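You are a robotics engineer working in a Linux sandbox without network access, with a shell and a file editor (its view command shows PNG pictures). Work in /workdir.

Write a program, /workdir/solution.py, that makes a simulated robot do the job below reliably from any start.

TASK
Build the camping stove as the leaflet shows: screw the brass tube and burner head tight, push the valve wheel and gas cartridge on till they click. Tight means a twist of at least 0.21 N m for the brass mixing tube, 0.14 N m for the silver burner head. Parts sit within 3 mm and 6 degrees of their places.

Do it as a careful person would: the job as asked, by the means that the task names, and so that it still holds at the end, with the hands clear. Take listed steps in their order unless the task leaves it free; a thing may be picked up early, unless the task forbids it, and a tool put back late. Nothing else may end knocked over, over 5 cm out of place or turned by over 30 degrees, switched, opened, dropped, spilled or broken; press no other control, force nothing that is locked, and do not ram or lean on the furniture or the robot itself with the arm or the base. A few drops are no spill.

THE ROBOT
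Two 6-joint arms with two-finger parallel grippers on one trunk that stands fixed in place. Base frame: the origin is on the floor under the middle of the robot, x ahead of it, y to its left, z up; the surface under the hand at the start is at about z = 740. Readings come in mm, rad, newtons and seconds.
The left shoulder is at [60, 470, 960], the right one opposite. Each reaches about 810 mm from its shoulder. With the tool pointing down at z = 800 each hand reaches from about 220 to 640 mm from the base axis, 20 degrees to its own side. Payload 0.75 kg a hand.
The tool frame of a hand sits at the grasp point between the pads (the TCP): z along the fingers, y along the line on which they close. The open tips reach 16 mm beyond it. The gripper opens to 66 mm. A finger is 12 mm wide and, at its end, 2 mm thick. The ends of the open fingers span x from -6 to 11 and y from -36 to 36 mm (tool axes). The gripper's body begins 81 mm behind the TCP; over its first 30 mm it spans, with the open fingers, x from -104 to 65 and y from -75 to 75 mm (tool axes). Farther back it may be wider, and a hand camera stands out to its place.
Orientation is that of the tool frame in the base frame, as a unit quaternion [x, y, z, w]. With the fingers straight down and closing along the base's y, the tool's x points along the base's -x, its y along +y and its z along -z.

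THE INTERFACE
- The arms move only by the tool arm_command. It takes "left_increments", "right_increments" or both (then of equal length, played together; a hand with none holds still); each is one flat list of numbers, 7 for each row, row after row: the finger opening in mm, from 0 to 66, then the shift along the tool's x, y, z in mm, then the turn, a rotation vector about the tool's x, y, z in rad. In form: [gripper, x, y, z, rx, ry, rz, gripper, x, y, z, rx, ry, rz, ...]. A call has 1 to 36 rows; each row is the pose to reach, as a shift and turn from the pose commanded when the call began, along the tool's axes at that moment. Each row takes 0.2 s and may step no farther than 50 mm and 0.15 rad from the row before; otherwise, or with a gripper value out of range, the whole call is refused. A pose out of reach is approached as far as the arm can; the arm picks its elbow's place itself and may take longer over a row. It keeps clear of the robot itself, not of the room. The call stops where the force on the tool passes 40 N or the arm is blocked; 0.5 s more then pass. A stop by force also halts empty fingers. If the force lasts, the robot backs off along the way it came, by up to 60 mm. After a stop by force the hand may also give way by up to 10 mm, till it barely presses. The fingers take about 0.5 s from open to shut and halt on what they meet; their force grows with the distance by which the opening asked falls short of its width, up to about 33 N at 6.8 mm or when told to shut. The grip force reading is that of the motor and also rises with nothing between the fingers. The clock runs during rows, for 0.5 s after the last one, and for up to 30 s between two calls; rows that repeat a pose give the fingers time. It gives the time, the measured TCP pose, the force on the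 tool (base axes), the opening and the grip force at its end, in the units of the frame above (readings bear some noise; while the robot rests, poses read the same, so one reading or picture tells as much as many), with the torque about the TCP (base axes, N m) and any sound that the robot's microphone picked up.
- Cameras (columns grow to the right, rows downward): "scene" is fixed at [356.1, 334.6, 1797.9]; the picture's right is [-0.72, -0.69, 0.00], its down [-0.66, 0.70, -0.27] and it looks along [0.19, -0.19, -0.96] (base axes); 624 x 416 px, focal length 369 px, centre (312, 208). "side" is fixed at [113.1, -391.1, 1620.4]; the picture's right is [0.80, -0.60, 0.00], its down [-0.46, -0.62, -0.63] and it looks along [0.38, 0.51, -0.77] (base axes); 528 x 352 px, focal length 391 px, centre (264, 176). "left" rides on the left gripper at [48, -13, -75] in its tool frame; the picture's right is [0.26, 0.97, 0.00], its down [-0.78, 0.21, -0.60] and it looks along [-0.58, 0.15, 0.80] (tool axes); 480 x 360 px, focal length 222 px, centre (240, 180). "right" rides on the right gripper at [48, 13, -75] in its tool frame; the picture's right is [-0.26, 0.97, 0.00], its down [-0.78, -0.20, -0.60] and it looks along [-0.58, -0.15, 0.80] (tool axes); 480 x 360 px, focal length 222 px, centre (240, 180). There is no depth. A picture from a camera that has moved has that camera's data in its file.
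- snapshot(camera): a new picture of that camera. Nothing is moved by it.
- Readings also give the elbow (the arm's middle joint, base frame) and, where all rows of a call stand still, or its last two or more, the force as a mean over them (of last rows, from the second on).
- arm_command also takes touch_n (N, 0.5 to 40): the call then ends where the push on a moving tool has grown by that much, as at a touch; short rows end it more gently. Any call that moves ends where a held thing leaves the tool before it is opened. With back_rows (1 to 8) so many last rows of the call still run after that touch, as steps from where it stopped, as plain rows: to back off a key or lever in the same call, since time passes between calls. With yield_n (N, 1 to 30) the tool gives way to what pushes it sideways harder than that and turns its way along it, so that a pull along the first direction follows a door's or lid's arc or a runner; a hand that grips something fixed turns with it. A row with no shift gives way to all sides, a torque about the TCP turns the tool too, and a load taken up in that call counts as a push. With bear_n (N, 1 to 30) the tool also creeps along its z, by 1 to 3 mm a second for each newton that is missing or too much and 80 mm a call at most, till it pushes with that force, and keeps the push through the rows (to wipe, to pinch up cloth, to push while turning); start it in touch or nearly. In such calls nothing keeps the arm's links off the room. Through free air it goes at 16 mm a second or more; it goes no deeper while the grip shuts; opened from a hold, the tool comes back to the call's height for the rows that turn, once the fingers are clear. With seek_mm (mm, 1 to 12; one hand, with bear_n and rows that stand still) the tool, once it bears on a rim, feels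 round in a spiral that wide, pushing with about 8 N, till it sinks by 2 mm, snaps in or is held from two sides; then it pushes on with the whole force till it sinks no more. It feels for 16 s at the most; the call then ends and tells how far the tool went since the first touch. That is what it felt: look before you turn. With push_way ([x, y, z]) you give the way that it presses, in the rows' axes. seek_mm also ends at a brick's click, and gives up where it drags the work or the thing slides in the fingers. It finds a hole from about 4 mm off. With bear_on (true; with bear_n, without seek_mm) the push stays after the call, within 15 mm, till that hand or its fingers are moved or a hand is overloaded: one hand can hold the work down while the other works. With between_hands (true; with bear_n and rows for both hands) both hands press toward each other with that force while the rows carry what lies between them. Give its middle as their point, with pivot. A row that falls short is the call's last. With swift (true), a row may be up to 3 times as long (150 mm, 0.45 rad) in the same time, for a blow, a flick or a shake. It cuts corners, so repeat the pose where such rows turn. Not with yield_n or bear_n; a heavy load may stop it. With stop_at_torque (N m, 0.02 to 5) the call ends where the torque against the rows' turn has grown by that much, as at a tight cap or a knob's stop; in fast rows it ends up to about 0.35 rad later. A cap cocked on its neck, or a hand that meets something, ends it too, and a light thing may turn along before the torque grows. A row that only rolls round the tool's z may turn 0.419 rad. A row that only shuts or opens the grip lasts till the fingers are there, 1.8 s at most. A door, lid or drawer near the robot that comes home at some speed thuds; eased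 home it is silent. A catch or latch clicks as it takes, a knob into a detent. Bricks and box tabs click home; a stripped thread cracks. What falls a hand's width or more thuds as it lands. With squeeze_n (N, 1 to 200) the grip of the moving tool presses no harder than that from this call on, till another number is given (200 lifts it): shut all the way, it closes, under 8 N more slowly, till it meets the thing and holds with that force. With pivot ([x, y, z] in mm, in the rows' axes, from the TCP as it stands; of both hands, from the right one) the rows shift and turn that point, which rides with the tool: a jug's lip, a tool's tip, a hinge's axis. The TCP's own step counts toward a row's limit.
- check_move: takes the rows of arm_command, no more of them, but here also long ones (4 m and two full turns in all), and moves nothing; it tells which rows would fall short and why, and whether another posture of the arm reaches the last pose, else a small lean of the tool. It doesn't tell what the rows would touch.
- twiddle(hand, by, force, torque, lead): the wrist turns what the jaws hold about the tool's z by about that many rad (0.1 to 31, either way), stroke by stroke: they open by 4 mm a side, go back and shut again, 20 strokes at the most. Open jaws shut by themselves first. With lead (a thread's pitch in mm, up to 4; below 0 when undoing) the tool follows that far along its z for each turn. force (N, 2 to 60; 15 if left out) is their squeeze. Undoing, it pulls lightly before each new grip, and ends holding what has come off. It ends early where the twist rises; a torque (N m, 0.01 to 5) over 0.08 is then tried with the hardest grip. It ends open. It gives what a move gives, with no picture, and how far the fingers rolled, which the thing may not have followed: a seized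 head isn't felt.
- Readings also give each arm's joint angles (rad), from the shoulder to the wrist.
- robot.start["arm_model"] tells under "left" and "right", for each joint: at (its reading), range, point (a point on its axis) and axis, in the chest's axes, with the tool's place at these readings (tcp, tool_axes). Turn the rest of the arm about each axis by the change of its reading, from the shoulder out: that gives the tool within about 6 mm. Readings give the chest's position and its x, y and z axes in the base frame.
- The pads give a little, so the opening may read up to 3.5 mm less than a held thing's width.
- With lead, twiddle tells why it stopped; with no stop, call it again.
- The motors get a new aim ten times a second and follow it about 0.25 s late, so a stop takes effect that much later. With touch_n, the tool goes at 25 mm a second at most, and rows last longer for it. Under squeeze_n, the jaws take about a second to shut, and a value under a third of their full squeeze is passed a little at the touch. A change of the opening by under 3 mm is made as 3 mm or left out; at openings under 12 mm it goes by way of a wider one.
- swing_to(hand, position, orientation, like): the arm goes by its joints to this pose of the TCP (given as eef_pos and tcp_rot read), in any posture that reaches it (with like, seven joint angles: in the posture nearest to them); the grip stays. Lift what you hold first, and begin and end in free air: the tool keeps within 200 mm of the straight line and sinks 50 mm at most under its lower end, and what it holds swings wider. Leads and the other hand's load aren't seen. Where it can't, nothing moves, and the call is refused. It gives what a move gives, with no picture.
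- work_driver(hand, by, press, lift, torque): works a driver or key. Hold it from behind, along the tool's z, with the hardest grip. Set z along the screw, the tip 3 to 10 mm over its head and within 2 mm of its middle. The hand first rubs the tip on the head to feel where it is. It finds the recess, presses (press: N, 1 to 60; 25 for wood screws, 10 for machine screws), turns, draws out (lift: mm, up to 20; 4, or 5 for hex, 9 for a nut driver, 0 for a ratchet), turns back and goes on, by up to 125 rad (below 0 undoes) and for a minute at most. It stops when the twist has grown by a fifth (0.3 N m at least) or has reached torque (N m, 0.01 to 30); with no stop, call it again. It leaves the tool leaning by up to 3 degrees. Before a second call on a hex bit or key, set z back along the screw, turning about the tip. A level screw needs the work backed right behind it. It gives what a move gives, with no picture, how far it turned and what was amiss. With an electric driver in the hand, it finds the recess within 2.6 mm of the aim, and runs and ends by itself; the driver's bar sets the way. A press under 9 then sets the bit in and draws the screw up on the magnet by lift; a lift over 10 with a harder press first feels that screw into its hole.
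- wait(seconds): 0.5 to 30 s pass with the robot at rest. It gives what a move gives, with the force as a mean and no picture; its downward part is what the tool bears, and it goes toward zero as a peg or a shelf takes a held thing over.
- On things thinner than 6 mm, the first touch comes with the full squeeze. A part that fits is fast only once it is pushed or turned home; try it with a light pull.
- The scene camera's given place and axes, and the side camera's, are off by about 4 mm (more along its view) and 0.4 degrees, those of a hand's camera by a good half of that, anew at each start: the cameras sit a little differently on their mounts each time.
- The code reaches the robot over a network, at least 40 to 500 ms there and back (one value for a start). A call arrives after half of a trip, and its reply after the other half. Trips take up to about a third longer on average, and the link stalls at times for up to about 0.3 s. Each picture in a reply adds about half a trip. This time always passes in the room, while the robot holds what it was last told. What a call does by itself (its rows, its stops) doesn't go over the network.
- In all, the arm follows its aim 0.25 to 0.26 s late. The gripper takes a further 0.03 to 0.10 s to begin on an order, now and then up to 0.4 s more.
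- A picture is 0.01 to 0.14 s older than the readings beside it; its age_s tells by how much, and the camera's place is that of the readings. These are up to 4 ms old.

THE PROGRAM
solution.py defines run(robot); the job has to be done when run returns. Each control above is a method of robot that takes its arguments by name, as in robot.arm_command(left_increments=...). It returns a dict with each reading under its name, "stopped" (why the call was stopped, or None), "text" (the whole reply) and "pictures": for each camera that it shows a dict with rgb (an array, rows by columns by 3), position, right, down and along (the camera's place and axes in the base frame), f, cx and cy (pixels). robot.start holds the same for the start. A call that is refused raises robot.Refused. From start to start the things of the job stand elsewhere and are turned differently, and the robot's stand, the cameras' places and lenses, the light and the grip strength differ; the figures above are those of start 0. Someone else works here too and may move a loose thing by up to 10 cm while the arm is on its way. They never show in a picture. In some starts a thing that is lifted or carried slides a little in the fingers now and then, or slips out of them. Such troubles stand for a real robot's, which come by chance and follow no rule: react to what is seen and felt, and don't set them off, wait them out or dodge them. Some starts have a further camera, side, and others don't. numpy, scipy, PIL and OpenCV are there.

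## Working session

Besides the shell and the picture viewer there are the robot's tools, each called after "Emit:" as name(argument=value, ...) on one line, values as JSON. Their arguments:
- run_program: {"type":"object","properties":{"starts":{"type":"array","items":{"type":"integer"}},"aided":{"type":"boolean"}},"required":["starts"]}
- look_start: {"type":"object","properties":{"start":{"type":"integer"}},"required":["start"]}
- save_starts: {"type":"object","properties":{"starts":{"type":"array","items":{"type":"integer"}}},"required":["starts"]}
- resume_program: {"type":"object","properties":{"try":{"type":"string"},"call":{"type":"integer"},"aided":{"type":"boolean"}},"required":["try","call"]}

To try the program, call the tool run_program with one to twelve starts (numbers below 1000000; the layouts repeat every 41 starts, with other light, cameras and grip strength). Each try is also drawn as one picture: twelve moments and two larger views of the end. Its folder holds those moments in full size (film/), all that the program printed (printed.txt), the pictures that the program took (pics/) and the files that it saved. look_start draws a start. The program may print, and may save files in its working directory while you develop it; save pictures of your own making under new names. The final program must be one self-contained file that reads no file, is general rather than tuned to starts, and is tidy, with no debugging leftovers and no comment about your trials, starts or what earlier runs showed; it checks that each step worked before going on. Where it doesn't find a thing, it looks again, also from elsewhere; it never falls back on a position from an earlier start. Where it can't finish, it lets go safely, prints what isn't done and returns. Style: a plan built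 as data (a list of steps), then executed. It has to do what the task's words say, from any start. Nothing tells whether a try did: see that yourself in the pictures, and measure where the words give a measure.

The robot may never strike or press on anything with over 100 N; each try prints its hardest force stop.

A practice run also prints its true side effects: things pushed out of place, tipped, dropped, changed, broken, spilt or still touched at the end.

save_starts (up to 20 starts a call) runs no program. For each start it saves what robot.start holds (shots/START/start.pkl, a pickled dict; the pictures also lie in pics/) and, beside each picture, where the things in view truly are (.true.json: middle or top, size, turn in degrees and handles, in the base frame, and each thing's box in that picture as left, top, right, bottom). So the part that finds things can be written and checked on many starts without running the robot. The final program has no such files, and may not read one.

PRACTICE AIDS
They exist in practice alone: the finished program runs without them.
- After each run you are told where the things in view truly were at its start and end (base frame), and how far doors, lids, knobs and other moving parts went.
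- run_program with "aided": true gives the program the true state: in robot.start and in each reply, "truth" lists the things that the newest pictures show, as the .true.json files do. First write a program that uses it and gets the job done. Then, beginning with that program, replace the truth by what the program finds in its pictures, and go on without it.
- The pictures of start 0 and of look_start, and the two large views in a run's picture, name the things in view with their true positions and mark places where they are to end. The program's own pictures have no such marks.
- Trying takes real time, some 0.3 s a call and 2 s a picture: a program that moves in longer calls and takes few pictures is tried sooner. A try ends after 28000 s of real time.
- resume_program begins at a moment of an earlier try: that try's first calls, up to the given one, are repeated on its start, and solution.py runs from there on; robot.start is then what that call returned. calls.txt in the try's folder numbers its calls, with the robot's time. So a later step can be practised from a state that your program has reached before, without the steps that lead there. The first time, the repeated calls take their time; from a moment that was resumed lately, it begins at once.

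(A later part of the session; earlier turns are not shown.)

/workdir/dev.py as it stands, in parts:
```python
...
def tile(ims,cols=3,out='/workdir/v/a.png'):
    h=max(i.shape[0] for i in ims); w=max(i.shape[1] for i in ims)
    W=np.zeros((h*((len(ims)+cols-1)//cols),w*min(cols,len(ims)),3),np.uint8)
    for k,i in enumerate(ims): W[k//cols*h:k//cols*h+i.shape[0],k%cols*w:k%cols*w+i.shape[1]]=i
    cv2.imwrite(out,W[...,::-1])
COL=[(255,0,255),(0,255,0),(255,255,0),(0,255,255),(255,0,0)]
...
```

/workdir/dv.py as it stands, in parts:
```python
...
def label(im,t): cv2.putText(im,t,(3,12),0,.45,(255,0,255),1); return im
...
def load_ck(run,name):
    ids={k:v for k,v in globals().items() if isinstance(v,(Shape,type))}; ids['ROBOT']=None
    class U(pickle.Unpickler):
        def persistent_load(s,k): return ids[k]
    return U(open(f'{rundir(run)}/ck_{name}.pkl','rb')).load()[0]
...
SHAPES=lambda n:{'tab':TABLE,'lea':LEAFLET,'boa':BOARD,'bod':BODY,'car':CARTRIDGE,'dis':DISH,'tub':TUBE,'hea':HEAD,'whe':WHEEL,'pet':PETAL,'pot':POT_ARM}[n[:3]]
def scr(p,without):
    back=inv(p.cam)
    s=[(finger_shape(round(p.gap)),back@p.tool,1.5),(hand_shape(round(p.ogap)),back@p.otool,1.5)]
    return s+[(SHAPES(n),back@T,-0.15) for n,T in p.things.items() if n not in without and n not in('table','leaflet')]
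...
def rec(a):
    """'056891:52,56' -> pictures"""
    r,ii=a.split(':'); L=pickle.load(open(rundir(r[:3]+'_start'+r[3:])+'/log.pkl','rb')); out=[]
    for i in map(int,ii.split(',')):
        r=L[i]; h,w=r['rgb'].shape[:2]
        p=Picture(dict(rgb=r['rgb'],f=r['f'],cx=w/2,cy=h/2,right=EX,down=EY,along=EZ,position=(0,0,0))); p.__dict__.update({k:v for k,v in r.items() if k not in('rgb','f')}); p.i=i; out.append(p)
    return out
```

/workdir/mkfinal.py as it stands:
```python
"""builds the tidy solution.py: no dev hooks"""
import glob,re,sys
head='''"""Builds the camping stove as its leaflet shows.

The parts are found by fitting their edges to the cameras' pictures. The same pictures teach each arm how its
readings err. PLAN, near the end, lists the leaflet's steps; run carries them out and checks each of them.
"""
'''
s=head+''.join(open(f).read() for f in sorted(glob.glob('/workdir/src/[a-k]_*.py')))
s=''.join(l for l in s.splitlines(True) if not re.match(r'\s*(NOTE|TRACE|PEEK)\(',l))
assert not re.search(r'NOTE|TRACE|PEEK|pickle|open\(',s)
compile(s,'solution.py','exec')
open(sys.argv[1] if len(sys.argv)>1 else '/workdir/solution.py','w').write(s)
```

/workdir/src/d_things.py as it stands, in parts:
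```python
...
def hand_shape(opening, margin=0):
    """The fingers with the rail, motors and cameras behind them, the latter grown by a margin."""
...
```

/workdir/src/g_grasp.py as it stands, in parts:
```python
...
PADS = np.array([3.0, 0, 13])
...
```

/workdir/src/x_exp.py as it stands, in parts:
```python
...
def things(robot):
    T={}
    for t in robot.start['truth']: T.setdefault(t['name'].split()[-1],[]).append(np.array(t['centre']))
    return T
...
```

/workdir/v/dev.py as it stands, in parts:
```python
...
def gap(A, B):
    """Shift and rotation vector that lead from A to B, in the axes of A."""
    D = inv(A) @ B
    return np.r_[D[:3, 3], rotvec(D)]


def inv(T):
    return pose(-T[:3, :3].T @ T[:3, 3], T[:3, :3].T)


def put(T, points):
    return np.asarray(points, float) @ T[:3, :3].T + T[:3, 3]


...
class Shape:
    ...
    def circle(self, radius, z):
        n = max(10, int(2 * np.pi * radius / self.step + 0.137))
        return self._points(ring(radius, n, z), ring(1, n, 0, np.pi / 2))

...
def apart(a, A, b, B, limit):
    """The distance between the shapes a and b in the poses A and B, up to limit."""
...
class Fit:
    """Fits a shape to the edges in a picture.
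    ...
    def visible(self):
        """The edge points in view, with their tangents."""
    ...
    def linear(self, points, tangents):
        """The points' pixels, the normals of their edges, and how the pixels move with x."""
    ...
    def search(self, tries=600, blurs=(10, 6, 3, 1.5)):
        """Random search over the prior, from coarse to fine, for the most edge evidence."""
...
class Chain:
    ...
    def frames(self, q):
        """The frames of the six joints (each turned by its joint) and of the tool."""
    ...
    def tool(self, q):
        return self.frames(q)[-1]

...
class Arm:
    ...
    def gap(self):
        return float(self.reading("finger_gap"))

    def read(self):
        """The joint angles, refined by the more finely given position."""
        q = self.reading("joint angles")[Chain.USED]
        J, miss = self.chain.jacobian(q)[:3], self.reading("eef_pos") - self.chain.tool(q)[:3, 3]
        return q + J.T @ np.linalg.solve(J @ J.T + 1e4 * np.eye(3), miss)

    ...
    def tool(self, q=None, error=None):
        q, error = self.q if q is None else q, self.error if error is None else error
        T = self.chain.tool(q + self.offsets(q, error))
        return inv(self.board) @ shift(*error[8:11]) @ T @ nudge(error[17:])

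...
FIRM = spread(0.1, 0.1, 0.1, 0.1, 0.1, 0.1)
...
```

```bash
cd /workdir; python mkfinal.py; awk '/STEP pot arm 2/{f=1} f' runs/060_start910/notes.txt | grep -v " body \| look \| dish " | cut -c1-190 | head -150
```

```text
[1768] STEP pot arm 2
[1768] direct 0.52 stretch 553.9 tilt 20.0 lean 0.0
[1789] pick left pot arm 2 gap 1.7 off [-0.05  0.08 -0.75  0.11 -0.05  0.1 ]
[1792] lifted 65.87 1.7
  r shown n159 sup0.86 z0.5 [-2.91 -0.26 -0.51  0.01  5.17 -0.02] #125
[1807]   shown 0 1 [-3.12 -0.02 -0.43 -0.01  5.   -0.  ]
[1815] direct 0.26 stretch 568.39 tilt 15.03 lean 0.0
  l pot arm 2 n107 sup0.74 z1.3 [-0.13  0.33 -0.3  -0.11  0.07  0.14] #126
[1828]   toward [0. 0.] 21 -> [-1.33 -0.84 25.75 -0.29  0.32  0.01] [ 1.1 -0.6  4.2]
[1830]   toward [0. 0.] 16 -> [-0.3   0.17 16.23 -0.24  0.28  0.04] [ 1.3 -1.6  4.2]
  l pot arm 2 n107 sup0.84 z0.3 [ 0.05  0.06  0.09 -0.01  0.02 -0.04] #127
[1836]   try 0 [0. 0.] [0. 0.] [ 0.54  0.45 11.39]
[1838]   toward [0. 0.] 5 -> [ 0.16  0.74  3.28  0.13 -0.27 -0.23] [-13.9  13.6  -0.8]
[1839]   toward [0.05 0.25] -1 -> [-0.22  0.01  1.48 -0.02 -0.16 -0.25] [ 14.4 -14.   -1.3]
  l pot arm 2 n123 sup0.79 z1.6 [-0.38  0.23  0.53  0.19  5.76 -0.22] #128
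[1844] seated pot arm 2 [-0.38  0.23  0.53  0.19  5.73 -0.22] [0.85 0.59] 0.79
[1844] judged pot arm 2 [-0.38  0.23  0.53  0.19  5.73 -0.22] 1
CHECKPOINT potarm3 call 701
[1844] STEP pot arm 3
[1844] relay 7.01 direct inf
[1870] pick left pot arm 3 gap 2.1 off [-0.34 -0.78 -0.56  0.27  0.09 -0.05]
[1874] lifted 65.03 2.1
  l pot arm 3 n93 sup0.80 z1.3 [ 1.15 -0.26  0.03 -0.02 -0.64  0.04] #131
[1898] pick right pot arm 3 gap 1.7 off [-0.53 -0.32  0.15  0.15 -0.11 -0.1 ]
[1910] lifted 196.61 1.7
  l shown n95 sup0.87 z0.5 [-0.1  -0.32  2.2   0.01  0.72 -0.04] #135
[1924]   shown 0 0 [-0.18 -0.02  1.02  0.    0.54 -0.01]
[1931] direct 2.95 stretch 391.02 tilt 69.57 lean 0.0
  r pot arm 3 n37 sup0.84 z0.7 [-0.22 -0.23  0.12 -0.18  0.06 -0.09] #136
[1944]   toward [0. 0.] 21 -> [ 2.11 -2.34 19.6  -0.38 -0.5   0.31] [-3.6 -7.7  6.2]
[1946]   toward [0. 0.] 16 -> [ 0.51  0.62 15.5  -0.02 -0.02  0.18] [-4.3 -7.3  5. ]
  r pot arm 3 n37 sup0.72 z0.6 [ 0.03 -0.01  0.04 -0.17  0.03  0.22] #137
[1952]   try 0 [0. 0.] [0. 0.] [-0.36 -0.37 15.01]
[1954]   toward [0. 0.] 5 -> [-3.26 -0.61 14.98 -0.44  1.11 -0.1 ] [ -8.3 -12.2  14.1]
[1956]   toward [0. 0.] 2 -> [-5.16 -1.02 14.49 -0.25  1.8   0.1 ] [-6.  -9.3 14.6]
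[1958]   toward [-1.63 -0.31] 22 -> [-0.82 -0.73 19.86 -0.17 -0.37  0.13] [ 5.2  8.2 -4.4]
[1958] TROUBLE the pot arm 3 doesn't go into its seat
CHECKPOINT potarm3+ call 749
[1962] STEP pot arm 3
  l shown n114 sup0.85 z1.0 [ 4.04 -0.89  0.28  0.13 -8.29 -0.1 ] #139
[1979]   shown 0 1 [ 4.06 -0.04  0.34  0.   -8.1  -0.07]
[1986] relay 10.48 direct 3.67
[1986] direct 3.67 stretch 389.73 tilt 77.63 lean 0.0
  r pot arm 3 n34 sup0.84 z0.6 [-0.28 -0.12  0.    0.01  0.02 -0.17] #140
[2000]   toward [0. 0.] 21 -> [ 0.47  0.3  20.24  0.15 -0.    0.11] [-3.8 -8.1  3.1]
[2002]   toward [0. 0.] 16 -> [-1.32 -0.15 19.66 -0.    0.56  0.1 ] [-5.2 -7.2  8.6]
  r pot arm 3 n34 sup0.67 z0.3 [-0.11  0.03 -0.01  0.06  0.01  0.11] #141
[2007]   try 0 [0. 0.] [0. 0.] [-2.9  -0.32 19.32]
[2009]   toward [0. 0.] 5 -> [-5.15 -1.22 19.36 -0.15  2.    0.26] [-4.6 -8.1 16. ]
[2011]   toward [0. 0.] 2 -> [-5.3  -1.24 19.38 -0.35  2.13  0.18] [-1.7 -2.7 19.1]
[2014]   toward [-2.57 -0.61] 22 -> [-0.45  0.13 19.6   0.17 -0.68  0.09] [ 4.   5.8 -3. ]
[2014] TROUBLE the pot arm 3 doesn't go into its seat
CHECKPOINT potarm3++ call 771
[2018] STEP pot arm 3
  l shown n120 sup0.79 z1.0 [-2.27  0.   -4.1   0.07 -1.64 -0.04] #143
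[2035]   shown 0 2 [-2.19  0.03 -3.98  0.02 -1.62 -0.01]
[2042] relay 10.28 direct 3.91
[2042] direct 3.91 stretch 385.75 tilt 79.23 lean 0.0
  r pot arm 3 n41 sup0.84 z0.5 [-0.33 -0.06  0.   -0.01  0.02 -0.14] #144
[2057]   toward [0. 0.] 21 -> [ 0.39  1.28 19.85  0.01 -0.16 -0.31] [-4.5 -6.7  5.9]
[2058]   toward [0. 0.] 16 -> [-1.3   0.27 19.7  -0.2   0.46  0.05] [-4.7 -7.2  8.2]
  r pot arm 3 n41 sup0.70 z0.7 [ 0.03  0.13  0.02  0.15 -0.05  0.24] #145
[2064]   try 0 [0. 0.] [0. 0.] [-2.61 -0.3  18.98]
[2066]   toward [0. 0.] 5 -> [-5.8  -1.79 19.06 -0.23  2.47  0.11] [-4.3 -6.5 16.1]
[2068]   toward [0. 0.] 2 -> [-5.68 -1.71 18.93 -0.32  2.44 -0.03] [-1.7 -3.  18.4]
[2071]   toward [-2.9  -0.89] 22 -> [ 0.36 -1.28 19.21  0.04 -0.83  0.31] [ 4.   7.4 -2.7]
[2071] TROUBLE the pot arm 3 doesn't go into its seat
CHECKPOINT potarm3+++ call 793
[2074] STEP pot arm 3
  l shown n116 sup0.77 z1.0 [-3.36  0.36 -3.9   0.11 -0.14  0.03] #147
[2092]   shown 0 1 [-2.77  0.1  -3.18  0.04 -0.01  0.04]
[2099] relay 10.48 direct 3.99
[2099] direct 3.99 stretch 382.53 tilt 79.26 lean 0.0
  r pot arm 3 n46 sup0.86 z0.4 [-0.13  0.05 -0.01 -0.11  0.03 -0.08] #148
[2114]   toward [0. 0.] 21 -> [ 0.51  0.03 18.6  -0.08 -0.36  0.24] [-2.8 -7.2  5.9]
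[2116]   toward [0. 0.] 16 -> [ 0.49  0.66 15.94 -0.05 -0.24  0.1 ] [-2.6 -6.3  6.1]
  r pot arm 3 n46 sup0.82 z0.4 [-0.04  0.03 -0.    0.04 -0.02  0.19] #149
[2122]   try 0 [0. 0.] [0. 0.] [-0.49 -0.99 14.55]
[2123]   toward [0. 0.] 5 -> [-2.52 -1.18 14.61 -0.3   1.06 -0.18] [-6.2 -9.5 12.3]
[2125]   toward [0. 0.] 2 -> [-5.41 -0.91 14.66 -0.27  1.81 -0.1 ] [-7.5 -8.6 11.9]
[2128]   toward [-1.26 -0.59] 22 -> [-0.38 -0.46 20.6  -0.4  -0.4  -0.14] [ 4.9  7.5 -5.2]
[2128] TROUBLE the pot arm 3 doesn't go into its seat
CHECKPOINT potarm3++++ call 815
[2131] STEP pot arm 3
  l shown n131 sup0.80 z0.7 [ 4.97 -0.33 -0.22  0.15 -6.52 -0.05] #151
[2149]   shown 0 1 [ 4.8  -0.04 -0.24 -0.01 -6.4  -0.03]
[2156] relay 10.21 direct inf
  r pot arm 3 n48 sup0.84 z0.3 [-0.15  0.01  0.   -0.08  0.02 -0.04] #152
[2180] pick left pot arm 3 gap 1.7 off [-0.17 -0.44 -0.29  0.04  0.45 -0.08]
[2194] lifted 194.73 1.7
  r shown n148 sup0.80 z0.7 [ 0.97  0.34 -3.1   0.12 -2.11 -0.08] #156
[2206]   shown 0 1 [ 1.16  0.07 -2.46  0.05 -1.98 -0.02]
[2213] relay 12.1 direct inf
  l pot arm 3 n99 sup0.69 z1.7 [-0.62  0.41 -0.32 -0.03  0.2   0.33] #157
[2234] pick right pot arm 3 gap 1.7 off [ 0.4   1.04  0.23 -0.14 -0.13 -0.13]
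[2245] lifted 195.87 1.7
  l shown n126 sup0.75 z1.0 [-4.13  0.    2.86  0.02 -0.07  0.  ] #161
[2257]   shown 0 2 [-4.02  0.    2.78  0.01 -0.06 -0.  ]
[2264] relay 10.32 direct inf
  r pot arm 3 n84 sup0.81 z1.8 [-0.1   0.03 -1.14  0.32  0.42 -0.21] #162
[2288] pick left pot arm 3 gap 2.1 off [ 0.33  1.21  0.38 -0.09 -0.11  0.02]
[2302] lifted 199.19 2.1
  r shown n140 sup0.82 z0.8 [ 0.54 -0.6  -0.24 -0.09  2.31 -0.06] #166
[2311]   shown 0 1 [ 0.03 -0.09 -0.19 -0.06  2.08 -0.01]
[2319] relay 12.2 direct inf
  l pot arm 3 n116 sup0.74 z1.5 [ 0.07  0.52 -0.49  0.09 -0.    0.21] #167
[2339] pick right pot arm 3 gap 1.7 off [-0.16 -0.1   0.2  -0.2   0.43 -0.05]
[2353] lifted 199.32 1.7
  l shown n130 sup0.78 z0.2 [-0.88  0.12 -0.12 -0.03 -0.01  0.02] #171
[2365]   shown 0 0 [-0.43  0.01 -0.06 -0.    0.04  0.  ]
[2372] relay 10.33 direct inf
  r pot arm 3 n84 sup0.83 z0.5 [-0.15  0.07  0.12 -0.03 -0.05 -0.17] #172
[2394] pick left pot arm 3 gap 2.1 off [ 0.02  1.34 -0.57 -0.19 -0.33 -0.04]
[2408] lifted 199.35 2.1
[2408] TROUBLE no hand can bring the pot arm 3 to its place
CHECKPOINT potarm3+++++ call 921
[2412] STEP pot arm 3
  r shown n174 sup0.80 z0.5 [ 0.33 -0.59  0.68 -0.16 -0.05  0.01] #176
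[2423]   shown 0 0 [ 0.2  -0.1   0.33 -0.07 -0.09  0.  ]
[2430] relay 11.46 direct inf
  l pot arm 3 n114 sup0.79 z1.6 [-0.43  0.53 -0.23  0.09  0.02  0.23] #177
[2450] pick right pot arm 3 gap 1.7 off [-0.47 -0.52 -0.04 -0.01  0.34 -0.03]
[2463] lifted 198.98 1.7
  l shown n136 sup0.66 z0.6 [-0.95  0.34  0.69 -0.05  4.66  0.05] #181
[2476]   shown 0 1 [-1.24  0.01  0.55 -0.    4.5   0.01]
[2483] relay 10.29 direct inf
  r pot arm 3 n102 sup0.81 z0.5 [ 0.09 -0.05  0.37 -0.07 -0.   -0.02] #182
[2504] pick left pot arm 3 gap 1.9 off [-0.33  1.22 -0.22 -0.17  0.11  0.04]
[2518] lifted 199.49 1.9
  r shown n145 sup0.83 z0.3 [ 0.46 -0.22  0.34 -0.07  0.44 -0.07] #186
[2528]   shown 0 0 [ 0.09 -0.04  0.16 -0.03  0.27 -0.01]
[2536] relay 12.2 direct inf
  l pot arm 3 n114 sup0.77 z1.8 [-0.02  0.69 -0.33  0.15  0.09  0.21] #187
[2559] pick right pot arm 3 gap 1.7 off [-0.5   0.59  0.1   0.36 -0.16 -0.23]
[2573] lifted 198.65 1.7
  l shown n130 sup0.76 z0.2 [-0.85  0.14 -0.14 -0.03 -0.05  0.01] #191
[2585]   shown 0 0 [-0.41  0.01 -0.07 -0.01  0.    0.  ]
[2592] relay 10.32 direct inf
  r pot arm 3 n84 sup0.83 z0.5 [-0.06  0.15  0.11  0.05  0.11 -0.17] #192
[2615] pick left pot arm 3 gap 1.7 off [-0.72  1.38 -0.7  -0.53 -0.05  0.06]
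[2629] lifted 197.8 1.7
  r shown n146 sup0.83 z0.4 [ 0.42 -0.47 -0.28 -0.14  0.06 -0.06] #196
[2638]   shown 0 0 [ 0.19 -0.08 -0.12 -0.06  0.01 -0.01]
[2646] relay 12.2 direct inf
  l pot arm 3 n117 sup0.78 z1.8 [ 0.1   0.54 -0.41  0.   -0.04  0.25] #197
[2667] pick right pot arm 3 gap 1.7 off [-0.75 -0.66  0.55  0.37 -0.49  0.02]
[2680] lifted 198.24 1.7
[2680] TROUBLE no hand can bring the pot arm 3 to its place
CHECKPOINT potarm3++++++ call 1025
[2684] STEP pot arm 3
```

```bash
cd /workdir && for d in runs/060_start*; do python - "$d" <<'E'
import sys,re
d=sys.argv[1]
L=open(d+'/notes.txt').read().split('\n')
idx=[i for i,l in enumerate(L) if 'STEP review' in l]
for i in idx:
    out=[]
    for l in L[i:]:
        if 'STEP' in l and 'review' not in l: break
        m=re.search(r'judged (pot arm|petal) (\d) \[(.*)\] (\d)',l)
        if m:
            v=[float(x) for x in m.group(3).split()]
            out.append('%s%s(%.1f,%.1f)'%(m.group(1)[1],m.group(2),v[3],v[4]))
        if len(out)==9: break
    print(d[5:],' '.join(out))
for l in L:
    if 'regrip' in l: print('    ',l[:100])
E
done
```

```text
060_start874 o1(0.3,-0.4) o2(0.2,-0.3) o3(-3.9,0.1) e1(5.1,-0.3) e2(5.6,1.2) e3(5.3,0.7) e4(5.0,0.5) e5(4.8,-0.4) e6(5.0,0.6)
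060_start890 o1(0.1,-0.1) o2(-0.3,-0.3) o3(3.4,-0.6) e1(5.2,0.3) e2(5.4,1.6) e3(5.3,-0.0) e4(5.3,-0.1) e5(4.6,0.2) e6(5.2,0.2)
060_start896 o1(-0.5,-1.1) o2(0.5,0.0) o3(0.4,-0.1) e1(5.1,3.6) e2(5.3,4.9) e3(5.4,-0.2) e4(5.3,-0.3) e5(4.5,4.5) e6(5.4,5.1)
060_start896 o1(-0.3,-1.3) o2(-0.1,0.1) o3(0.2,-0.6) e1(5.2,-0.5) e2(5.3,0.2) e3(5.4,-0.3) e4(5.4,-0.4) e5(4.5,-0.3) e6(5.5,1.1)
     [2245] regrip right 1.24 [0.87 1.   0.85 0.19 0.58 0.4 ]
     [2293] regrip left 0.13 [ 0.93  0.8   1.11 -0.36  1.34  0.53]
     [2338] regrip left 0.9 [ 0.35  0.94  0.94  0.75  1.41 -1.25]
     [2372] regrip left 0.05 [ 0.37  0.63  1.42  0.5   1.1  -0.32]
060_start903 o1(-0.3,-0.9) o2(-0.4,-0.7) o3(-3.8,-0.1) e1(5.5,-0.3) e2(5.4,0.2) e3(5.5,0.0) e4(5.0,0.4) e5(4.8,-0.1) e6(5.2,0.0)
060_start907 o1(0.6,-0.9) o2(0.3,-0.3) o3(0.1,-0.4) e1(5.0,-0.7) e2(5.5,0.7) e3(5.5,-0.0) e4(5.2,0.6) e5(5.0,0.0) e6(5.2,0.6)
060_start911 o1(-0.3,-0.2) o2(0.2,-0.3) o3(0.1,-0.1) e1(4.7,0.0) e2(5.5,0.0) e3(5.4,-0.2) e4(5.3,-0.2) e5(5.0,-0.0) e6(5.1,0.1)
060_start915 o1(0.6,-0.5) o2(-0.2,-1.1) o3(3.4,-0.0) e1(4.9,-0.4) e2(5.6,0.6) e3(5.5,-0.3) e4(5.0,0.7) e5(4.9,-0.1) e6(5.1,0.4)
     [2516] regrip right 0.53 [ 0.78  0.92  1.11 -0.19  0.57 -0.78]
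060_start921 o1(0.6,-0.4) o2(-3.7,-0.7) o3(-0.2,-0.4) e1(5.4,-1.0) e2(5.3,0.1) e3(5.1,-0.0) e4(3.8,0.2) e5(4.5,0.2) e6(4.7,0.2)
060_start925 o1(0.3,-0.6) o2(0.3,-0.2) o3(0.3,-0.6) e1(5.1,3.9) e2(5.3,0.3) e3(5.3,1.3) e4(5.0,0.7) e5(4.7,-0.4) e6(5.0,2.4)
060_start925 o1(-0.2,-0.5) o2(0.4,-0.2) o3(-0.1,0.2) e1(5.2,-0.2) e2(5.6,0.6) e3(5.4,0.7) e4(5.2,0.5) e5(4.8,-0.2) e6(5.1,0.7)
     [2736] regrip left 6.45 [ 0.91  1.14  0.71 -1.04  1.52  1.6 ]
     [2777] regrip left 0.05 [ 0.28  0.75  1.2   0.44  1.21 -0.23]
060_start930 o1(2.1,-0.8) o2(-0.0,-1.1) o3(4.1,-0.4) e1(5.2,-1.1) e2(5.3,0.1) e3(5.5,0.4) e4(5.2,-0.1) e5(4.9,0.0) e6(5.2,-0.0)
060_start940 o1(2.8,0.2) o2(0.0,-0.8) o3(3.4,0.4) e1(4.9,1.3) e2(5.6,4.1) e3(5.5,2.1) e4(4.9,1.2) e5(4.6,4.0) e6(4.7,-0.2)
060_start940 o1(0.4,-0.5) o2(-0.5,-0.7) o3(-0.4,-0.3) e1(5.2,-0.6) e2(5.7,-0.2) e3(5.5,0.7) e4(5.0,-0.1) e5(4.2,-0.6) e6(5.2,0.1)
     [2386] regrip left 0.13 [ 0.97  0.79  1.12 -0.45  1.3   0.55]
     [2415] regrip left 0.07 [ 0.88  0.36  1.91 -0.44  0.52 -0.42]
     [2446] regrip left 0.82 [ 0.38  0.93  0.97  0.67  1.37 -1.26]
```

```bash
cd /workdir && cat > t76.py <<'E'
exec(open('dv.py').read())
ps=rec('060910:136,137,141,145,149')
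W=load_ck('060_start910','potarm3+'); B=W.bench; arm=B.right
for p in ps:
    print(p.i,p.side,p.q,p.tool[:3,3],p.tool[:3,2],p.tool[:3,0],'base z',put(arm.board,p.tool[:3,3]))
    H=hand_shape(round(p.gap))
    r={n:round(float(apart(H,p.tool,SHAPES(n),T,40)),1) for n,T in p.things.items() if n!='pot arm 3'}
    print('   ',{k:v for k,v in r.items() if v<40})
    fr=[inv(arm.board)@F for F in arm.chain.frames(p.q)]
    print('   elbow',fr[2][:3,3],'wrist',fr[4][:3,3])
ims=[label(cv2.resize(np.ascontiguousarray(p.rgb),None,fx=1.5,fy=1.5),str(p.i)) for p in ps[:4]]
tile(ims,2,'v/a.png')
E
python t76.py; grep -n "def hand_shape" -A28 src/d_things.py; ls runs/060_start910/film runs/060_start910/pics | head -40
```

```text
136 right [ 1.02  0.47  1.96 -2.5   0.55  2.74] [-42.85 -25.9  147.74] [ 0.81  0.47 -0.36] [-0.32 -0.16 -0.93] base z [424.72 -42.33 898.29]
    {}
   elbow [-329.1  -269.98  449.64] wrist [-213.74 -112.32  221.93]
137 right [ 1.02  0.62  1.95 -2.61  0.67  2.86] [-41.09 -24.98  94.55] [ 0.81  0.46 -0.35] [-0.3  -0.17 -0.94] base z [426.4  -41.27 845.1 ]
    {'body': 27.3, 'dish': 23.2, 'tube': 22.8, 'head': 11.1, 'pot arm 1': 37.7}
   elbow [-309.43 -242.94  419.  ] wrist [-213.08 -111.11  167.29]
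141 right [ 1.03  0.69  1.95 -2.68  0.88  2.93] [-40.17 -24.05  96.36] [ 0.85  0.48 -0.21] [-0.17 -0.11 -0.98] base z [427.24 -40.27 846.92]
    {'board': 34.7, 'body': 33.4, 'dish': 25.2, 'tube': 21.1, 'head': 10.0, 'pot arm 1': 38.9}
   elbow [-303.92 -230.58  403.96] wrist [-220.03 -112.86  141.04]
145 right [ 1.03  0.68  1.97 -2.7   0.92  2.95] [-43.3  -26.59 100.03] [ 0.86  0.48 -0.18] [-0.15 -0.09 -0.98] base z [424.32 -43.05 850.58]
    {'board': 36.1, 'body': 37.2, 'dish': 28.2, 'tube': 25.0, 'head': 14.0}
   elbow [-304.53 -231.06  404.86] wrist [-223.37 -116.93  139.52]
149 right [ 1.04  0.67  1.99 -2.68  0.92  2.95] [-47.08 -28.61  99.66] [ 0.86  0.48 -0.19] [-0.16 -0.1  -0.98] base z [420.73 -45.37 850.21]
    {'body': 37.9, 'dish': 28.7, 'tube': 30.5, 'head': 18.0}
   elbow [-306.88 -231.85  407.25] wrist [-227.1  -118.17  141.29]
117:def hand_shape(opening, margin=0):
118-    """The fingers with the rail, motors and cameras behind them, the latter grown by a margin."""
119-    shape = Shape().add(finger_shape(opening))
120-    for xs, y, zs in (((-26, 18), 76, (-72, -100)), ((-42, 24), 26, (-100, -215)),
121-                      ((-107, -40), 25, (-95, -140)), ((18, 65), 27, (-69, -96))):
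122-        xs, zs = np.add(xs, (-margin, margin)), np.add(zs, (margin, -margin))
123-        shape.block([(x, side * (y + margin), z) for x in xs for side in (1, -1) for z in zs])
124-    return shape
runs/060_start910/film:
00_0s.png
01_122s.png
02_229s.png
03_403s.png
04_566s.png
05_804s.png
06_1101s.png
07_1401s.png
08_1652s.png
09_2035s.png
10_2504s.png
11_2981s.png

runs/060_start910/pics:
000_left.json
000_left.png
000_right.json
000_right.png
000_scene.json
000_scene.png
000_side.json
000_side.png
009_scene.json
009_scene.png
010_scene.json
010_scene.png
011_side.json
011_side.png
018_right.json
018_right.png
022_right.json
022_right.png
028_right.json
028_right.png
033_right.json
033_right.png
037_right.json
037_right.png
041_right.json
```

View /workdir/v/a.png

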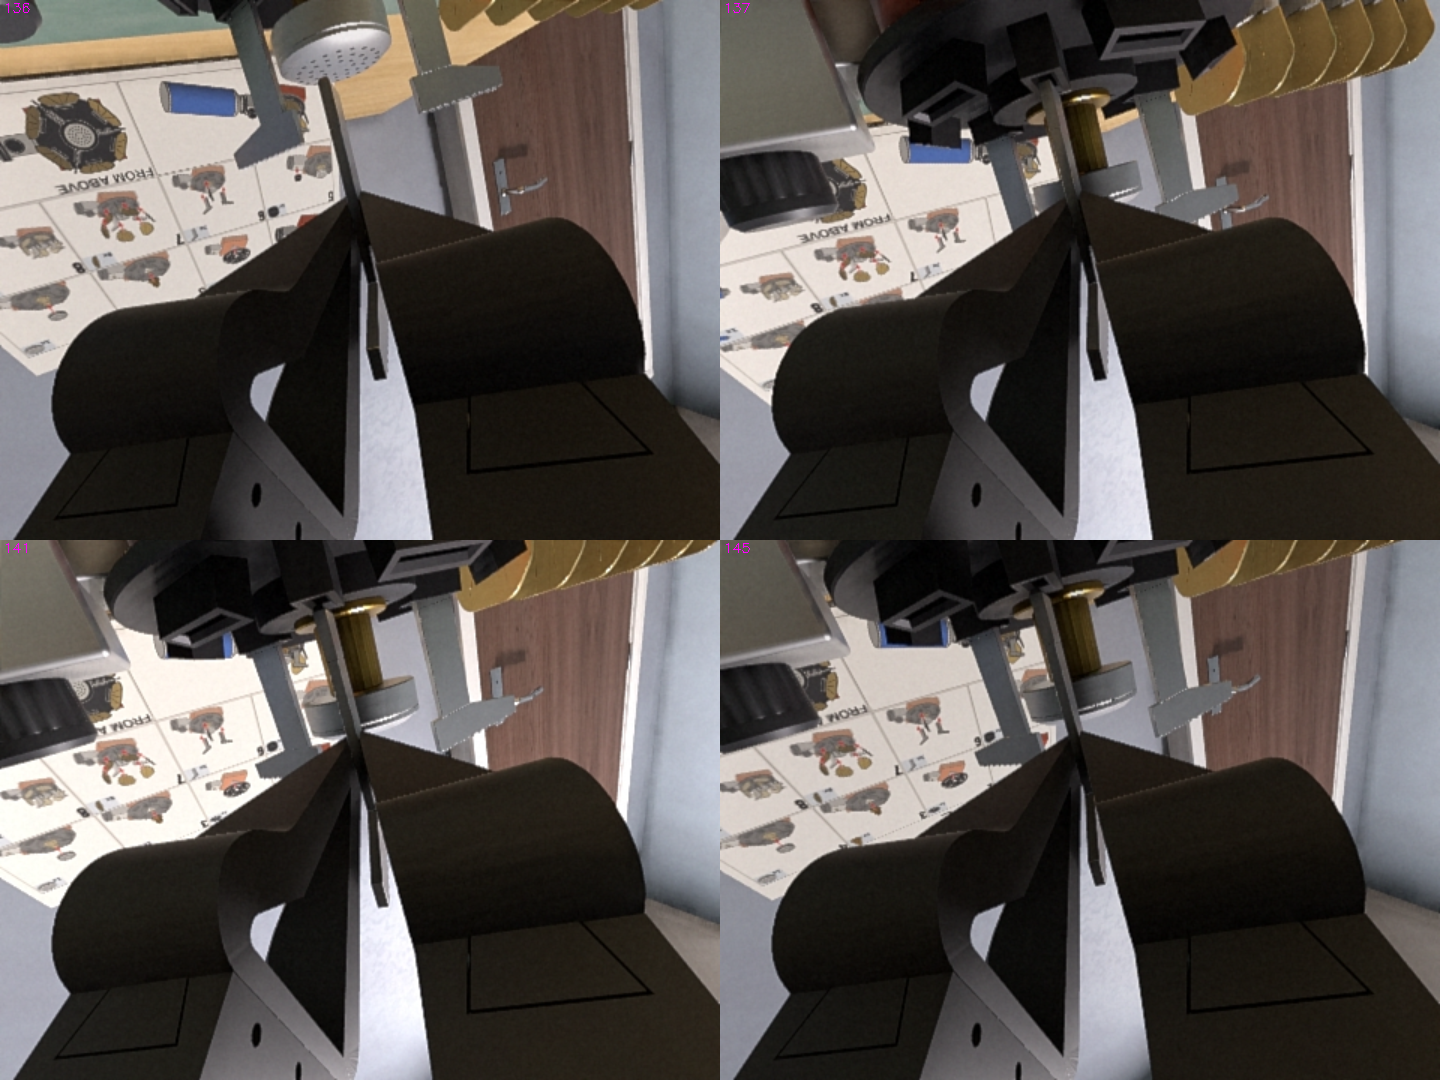

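View /workdir/runs/060_start910/film.png

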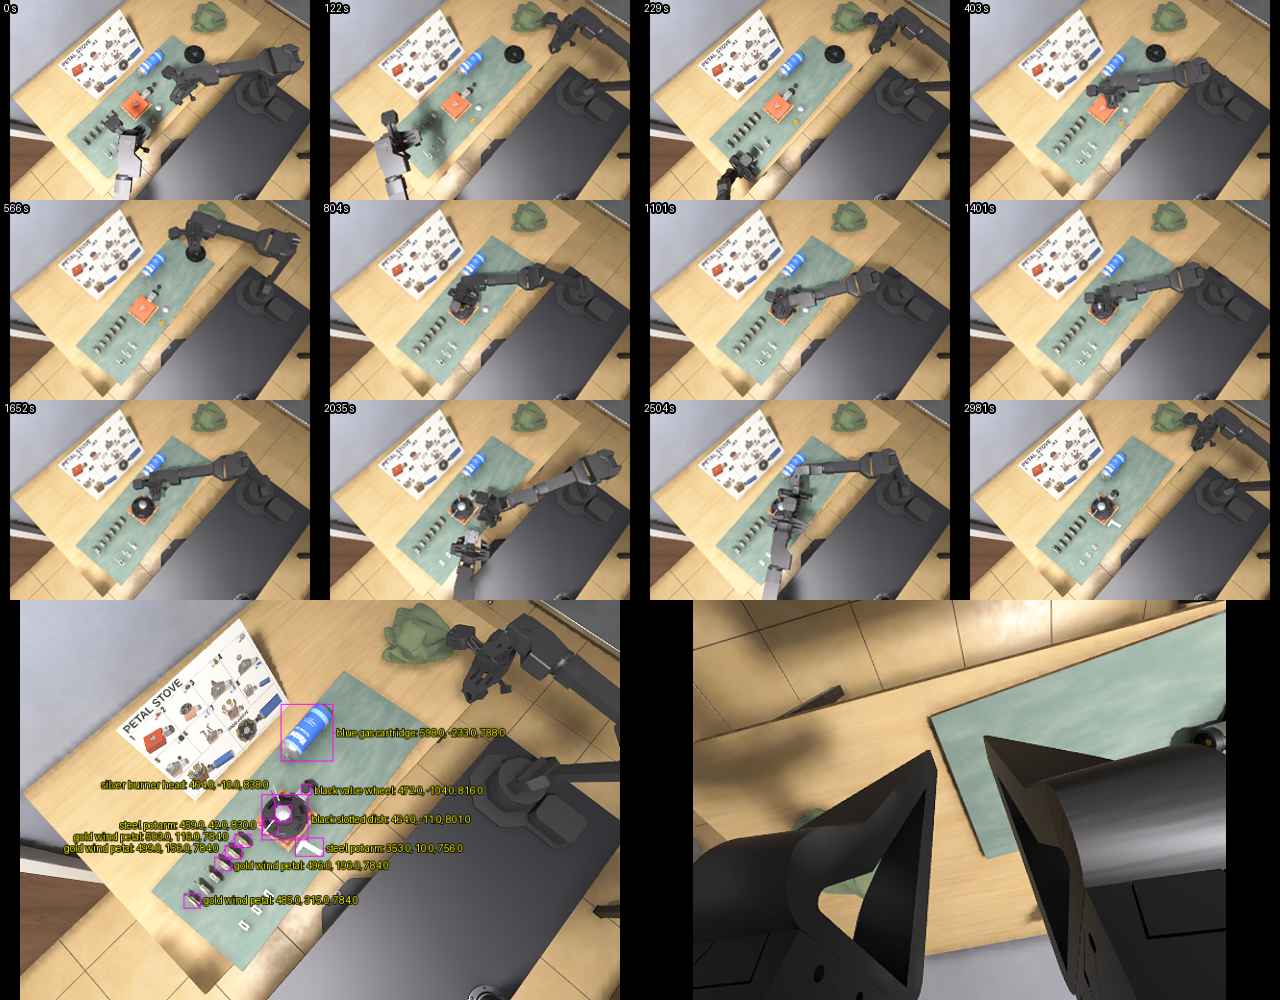

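```bash
cd /workdir && grep -n "#13[5-9]\|#14[0-9]" runs/060_start910/notes.txt | cut -c1-150; cat > t77.py <<'E'
exec(open('dv.py').read())
ps=rec('060910:137,141,145,149')
ims=[]
for p in ps:
    sets=[]
    for i,n in enumerate(('dish','body','head','pot arm 3','pot arm 1','pot arm 2','wheel')):
        f=Fit(p,SHAPES(n),inv(p.cam)@p.things[n],FIRM,scr(p,[n]))
        if f.count: sets.append((f.linear(*f.visible())[0],COL[i%5]))
    im=cv2.resize((255*(p.rgb/255.)**.55).astype(np.uint8),None,fx=3,fy=3,interpolation=cv2.INTER_CUBIC)
    for pts,c in sets:
        for u,v in pts: cv2.circle(im,(int(u*3),int(v*3)),1,c,-1)
    ims.append(label(np.ascontiguousarray(im[:480,250:1150]),str(p.i)))
tile(ims,2,'v/a.png')
E
python t77.py
```

```text
500:  l look n491 sup0.83 z1.3 [-0.11 -0.15 -0.35  0.07 -0.06  0.03] #135
501:  l shown n95 sup0.87 z0.5 [-0.1  -0.32  2.2   0.01  0.72 -0.04] #135
504:  r look n28 sup0.85 z0.7 [-0.04 -0.02 -0.22  0.1  -0.01  0.01] #136
505:  r body n455 sup0.69 z1.7 [ 0.56  0.57  0.17 -0.05 -0.09 -0.55] #136
506:  r dish n319 sup0.70 z1.4 [-0.04 -0.23  0.01  0.09 -0.04  0.21] #136
507:  r pot arm 3 n37 sup0.84 z0.7 [-0.22 -0.23  0.12 -0.18  0.06 -0.09] #136
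510:  r look n15 sup0.59 z0.4 [ 0.07  0.01  0.04 -0.02 -0.    0.05] #137
511:  r body n1184 sup0.72 z2.4 [ 0.79 -0.61 -0.33 -0.25 -0.19  0.11] #137
512:  r dish n852 sup0.73 z0.9 [-0.04 -0.09 -0.06  0.01  0.08 -0.06] #137
513:  r pot arm 3 n37 sup0.72 z0.6 [ 0.03 -0.01  0.04 -0.17  0.03  0.22] #137
521:  r look n459 sup0.77 z1.5 [ 0.01  0.09 -0.44  0.05  0.11  0.05] #138
522:  l look n489 sup0.83 z1.1 [-0.11 -0.17 -0.19  0.05 -0.06  0.05] #139
523:  l shown n114 sup0.85 z1.0 [ 4.04 -0.89  0.28  0.13 -8.29 -0.1 ] #139
527:  r look n0 sup0.00 z0.0 [0. 0. 0. 0. 0. 0.] #140
528:  r body n285 sup0.71 z1.9 [ 0.56  0.15 -0.24 -0.23  0.03 -0.26] #140
529:  r dish n224 sup0.73 z0.5 [-0.06 -0.03 -0.03 -0.    0.03  0.01] #140
530:  r pot arm 3 n34 sup0.84 z0.6 [-0.28 -0.12  0.    0.01  0.02 -0.17] #140
533:  r look n0 sup0.00 z0.0 [0. 0. 0. 0. 0. 0.] #141
534:  r body n1028 sup0.73 z1.7 [-0.58 -0.18  0.12  0.24 -0.07  0.27] #141
535:  r dish n757 sup0.75 z0.4 [ 0.01 -0.11 -0.01 -0.01  0.02 -0.02] #141
536:  r pot arm 3 n34 sup0.67 z0.3 [-0.11  0.03 -0.01  0.06  0.01  0.11] #141
544:  r look n451 sup0.79 z1.1 [-0.02  0.18 -0.32  0.04  0.08  0.03] #142
545:  l look n484 sup0.83 z1.0 [-0.13 -0.12 -0.15  0.05 -0.06  0.02] #143
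546:  l shown n120 sup0.79 z1.0 [-2.27  0.   -4.1   0.07 -1.64 -0.04] #143
550:  r look n0 sup0.00 z0.0 [0. 0. 0. 0. 0. 0.] #144
551:  r body n309 sup0.70 z1.6 [ 0.5   0.32 -0.31 -0.16  0.05 -0.05] #144
552:  r dish n230 sup0.73 z0.4 [-0.03 -0.04 -0.04 -0.    0.02  0.03] #144
553:  r pot arm 3 n41 sup0.84 z0.5 [-0.33 -0.06  0.   -0.01  0.02 -0.14] #144
556:  r look n0 sup0.00 z0.0 [0. 0. 0. 0. 0. 0.] #145
557:  r body n999 sup0.71 z1.9 [-0.71 -0.18  0.46  0.19 -0.01  0.04] #145
558:  r dish n711 sup0.72 z0.6 [-0.04 -0.07 -0.01 -0.01  0.07 -0.04] #145
559:  r pot arm 3 n41 sup0.70 z0.7 [ 0.03  0.13  0.02  0.15 -0.05  0.24] #145
567:  r look n444 sup0.79 z1.2 [-0.08  0.07 -0.44  0.07  0.04  0.02] #146
568:  l look n480 sup0.84 z1.1 [-0.05 -0.1  -0.28  0.08 -0.03  0.05] #147
569:  l shown n116 sup0.77 z1.0 [-3.36  0.36 -3.9   0.11 -0.14  0.03] #147
573:  r look n0 sup0.00 z0.0 [0. 0. 0. 0. 0. 0.] #148
574:  r body n286 sup0.70 z1.3 [ 0.62  0.14 -0.24 -0.09  0.07 -0.15] #148
575:  r dish n225 sup0.74 z0.5 [-0.02 -0.07 -0.03  0.01  0.02  0.07] #148
576:  r pot arm 3 n46 sup0.86 z0.4 [-0.13  0.05 -0.01 -0.11  0.03 -0.08] #148
579:  r look n0 sup0.00 z0.0 [0. 0. 0. 0. 0. 0.] #149
580:  r body n1015 sup0.72 z1.8 [-0.89 -0.01  0.15  0.21 -0.06  0.13] #149
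581:  r dish n732 sup0.72 z0.3 [-0.01 -0.04 -0.   -0.01  0.03 -0.01] #149
582:  r pot arm 3 n46 sup0.82 z0.4 [-0.04  0.03 -0.    0.04 -0.02  0.19] #149
```

View /workdir/v/a.png

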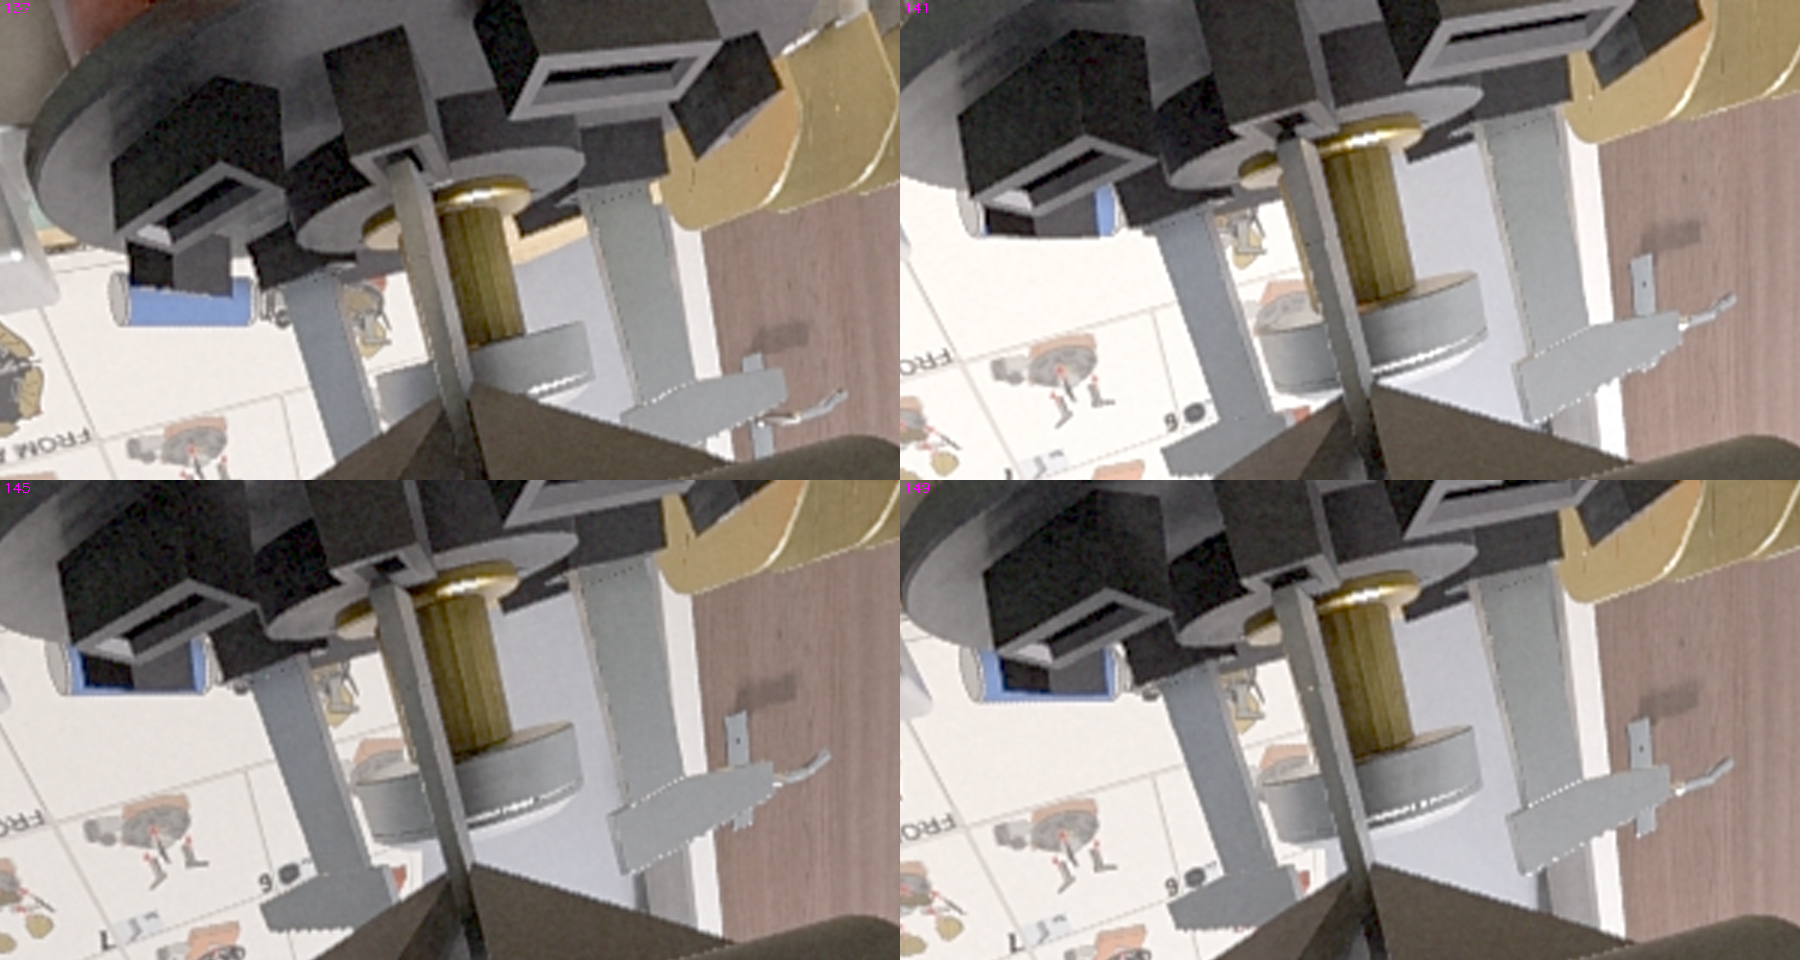

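```bash
cd /workdir && cat > t77.py <<'E'
exec(open('dv.py').read())
import sys
ps=rec(sys.argv[1])
ims=[]
for p in ps:
    sets=[]
    for i,n in enumerate(('dish','pot arm 3','head')):
        f=Fit(p,SHAPES(n),inv(p.cam)@p.things[n],FIRM,scr(p,[n]))
        v=f.visible()
        if len(v[0]): sets.append((f.linear(*v)[0],[(255,0,0),(0,255,0),(0,0,255)][i]))
    im=cv2.resize((255*(p.rgb/255.)**.55).astype(np.uint8),None,fx=5,fy=5,interpolation=cv2.INTER_CUBIC)
    for pts,c in sets:
        for u,v in pts: cv2.circle(im,(int(u*5),int(v*5)),2,c,-1)
    ims.append(label(np.ascontiguousarray(im[:700,750:1500]),str(p.i)))
    print(p.i, 'rest', gap(np.eye(4),inv(p.tool)@p.things['pot arm 3']), 'pads in plate',put(inv(p.things['pot arm 3'])@p.tool,PADS))
tile(ims,3,'v/a.png')
E
python t77.py 060910:136,137,140,141,145,149
```

```text
136 rest [32.62  0.02 20.55 -2.58 -0.    1.79] pads in plate [-3.26  0.02 30.39]
137 rest [32.43  0.25 20.71  2.58  0.   -1.79] pads in plate [-3.08  0.15 30.27]
140 rest [33.51  0.29 16.75  2.44  0.   -1.97] pads in plate [-2.87  0.12 30.61]
141 rest [33.45  0.41 17.02  2.45  0.01 -1.97] pads in plate [-2.61  0.24 30.6 ]
145 rest [36.79  0.42 20.46  2.42  0.01 -2.  ] pads in plate [ 0.99  0.27 34.59]
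149 rest [39.37  0.16 23.87  2.42  0.   -2.  ] pads in plate [ 3.88  0.04 37.76]
```

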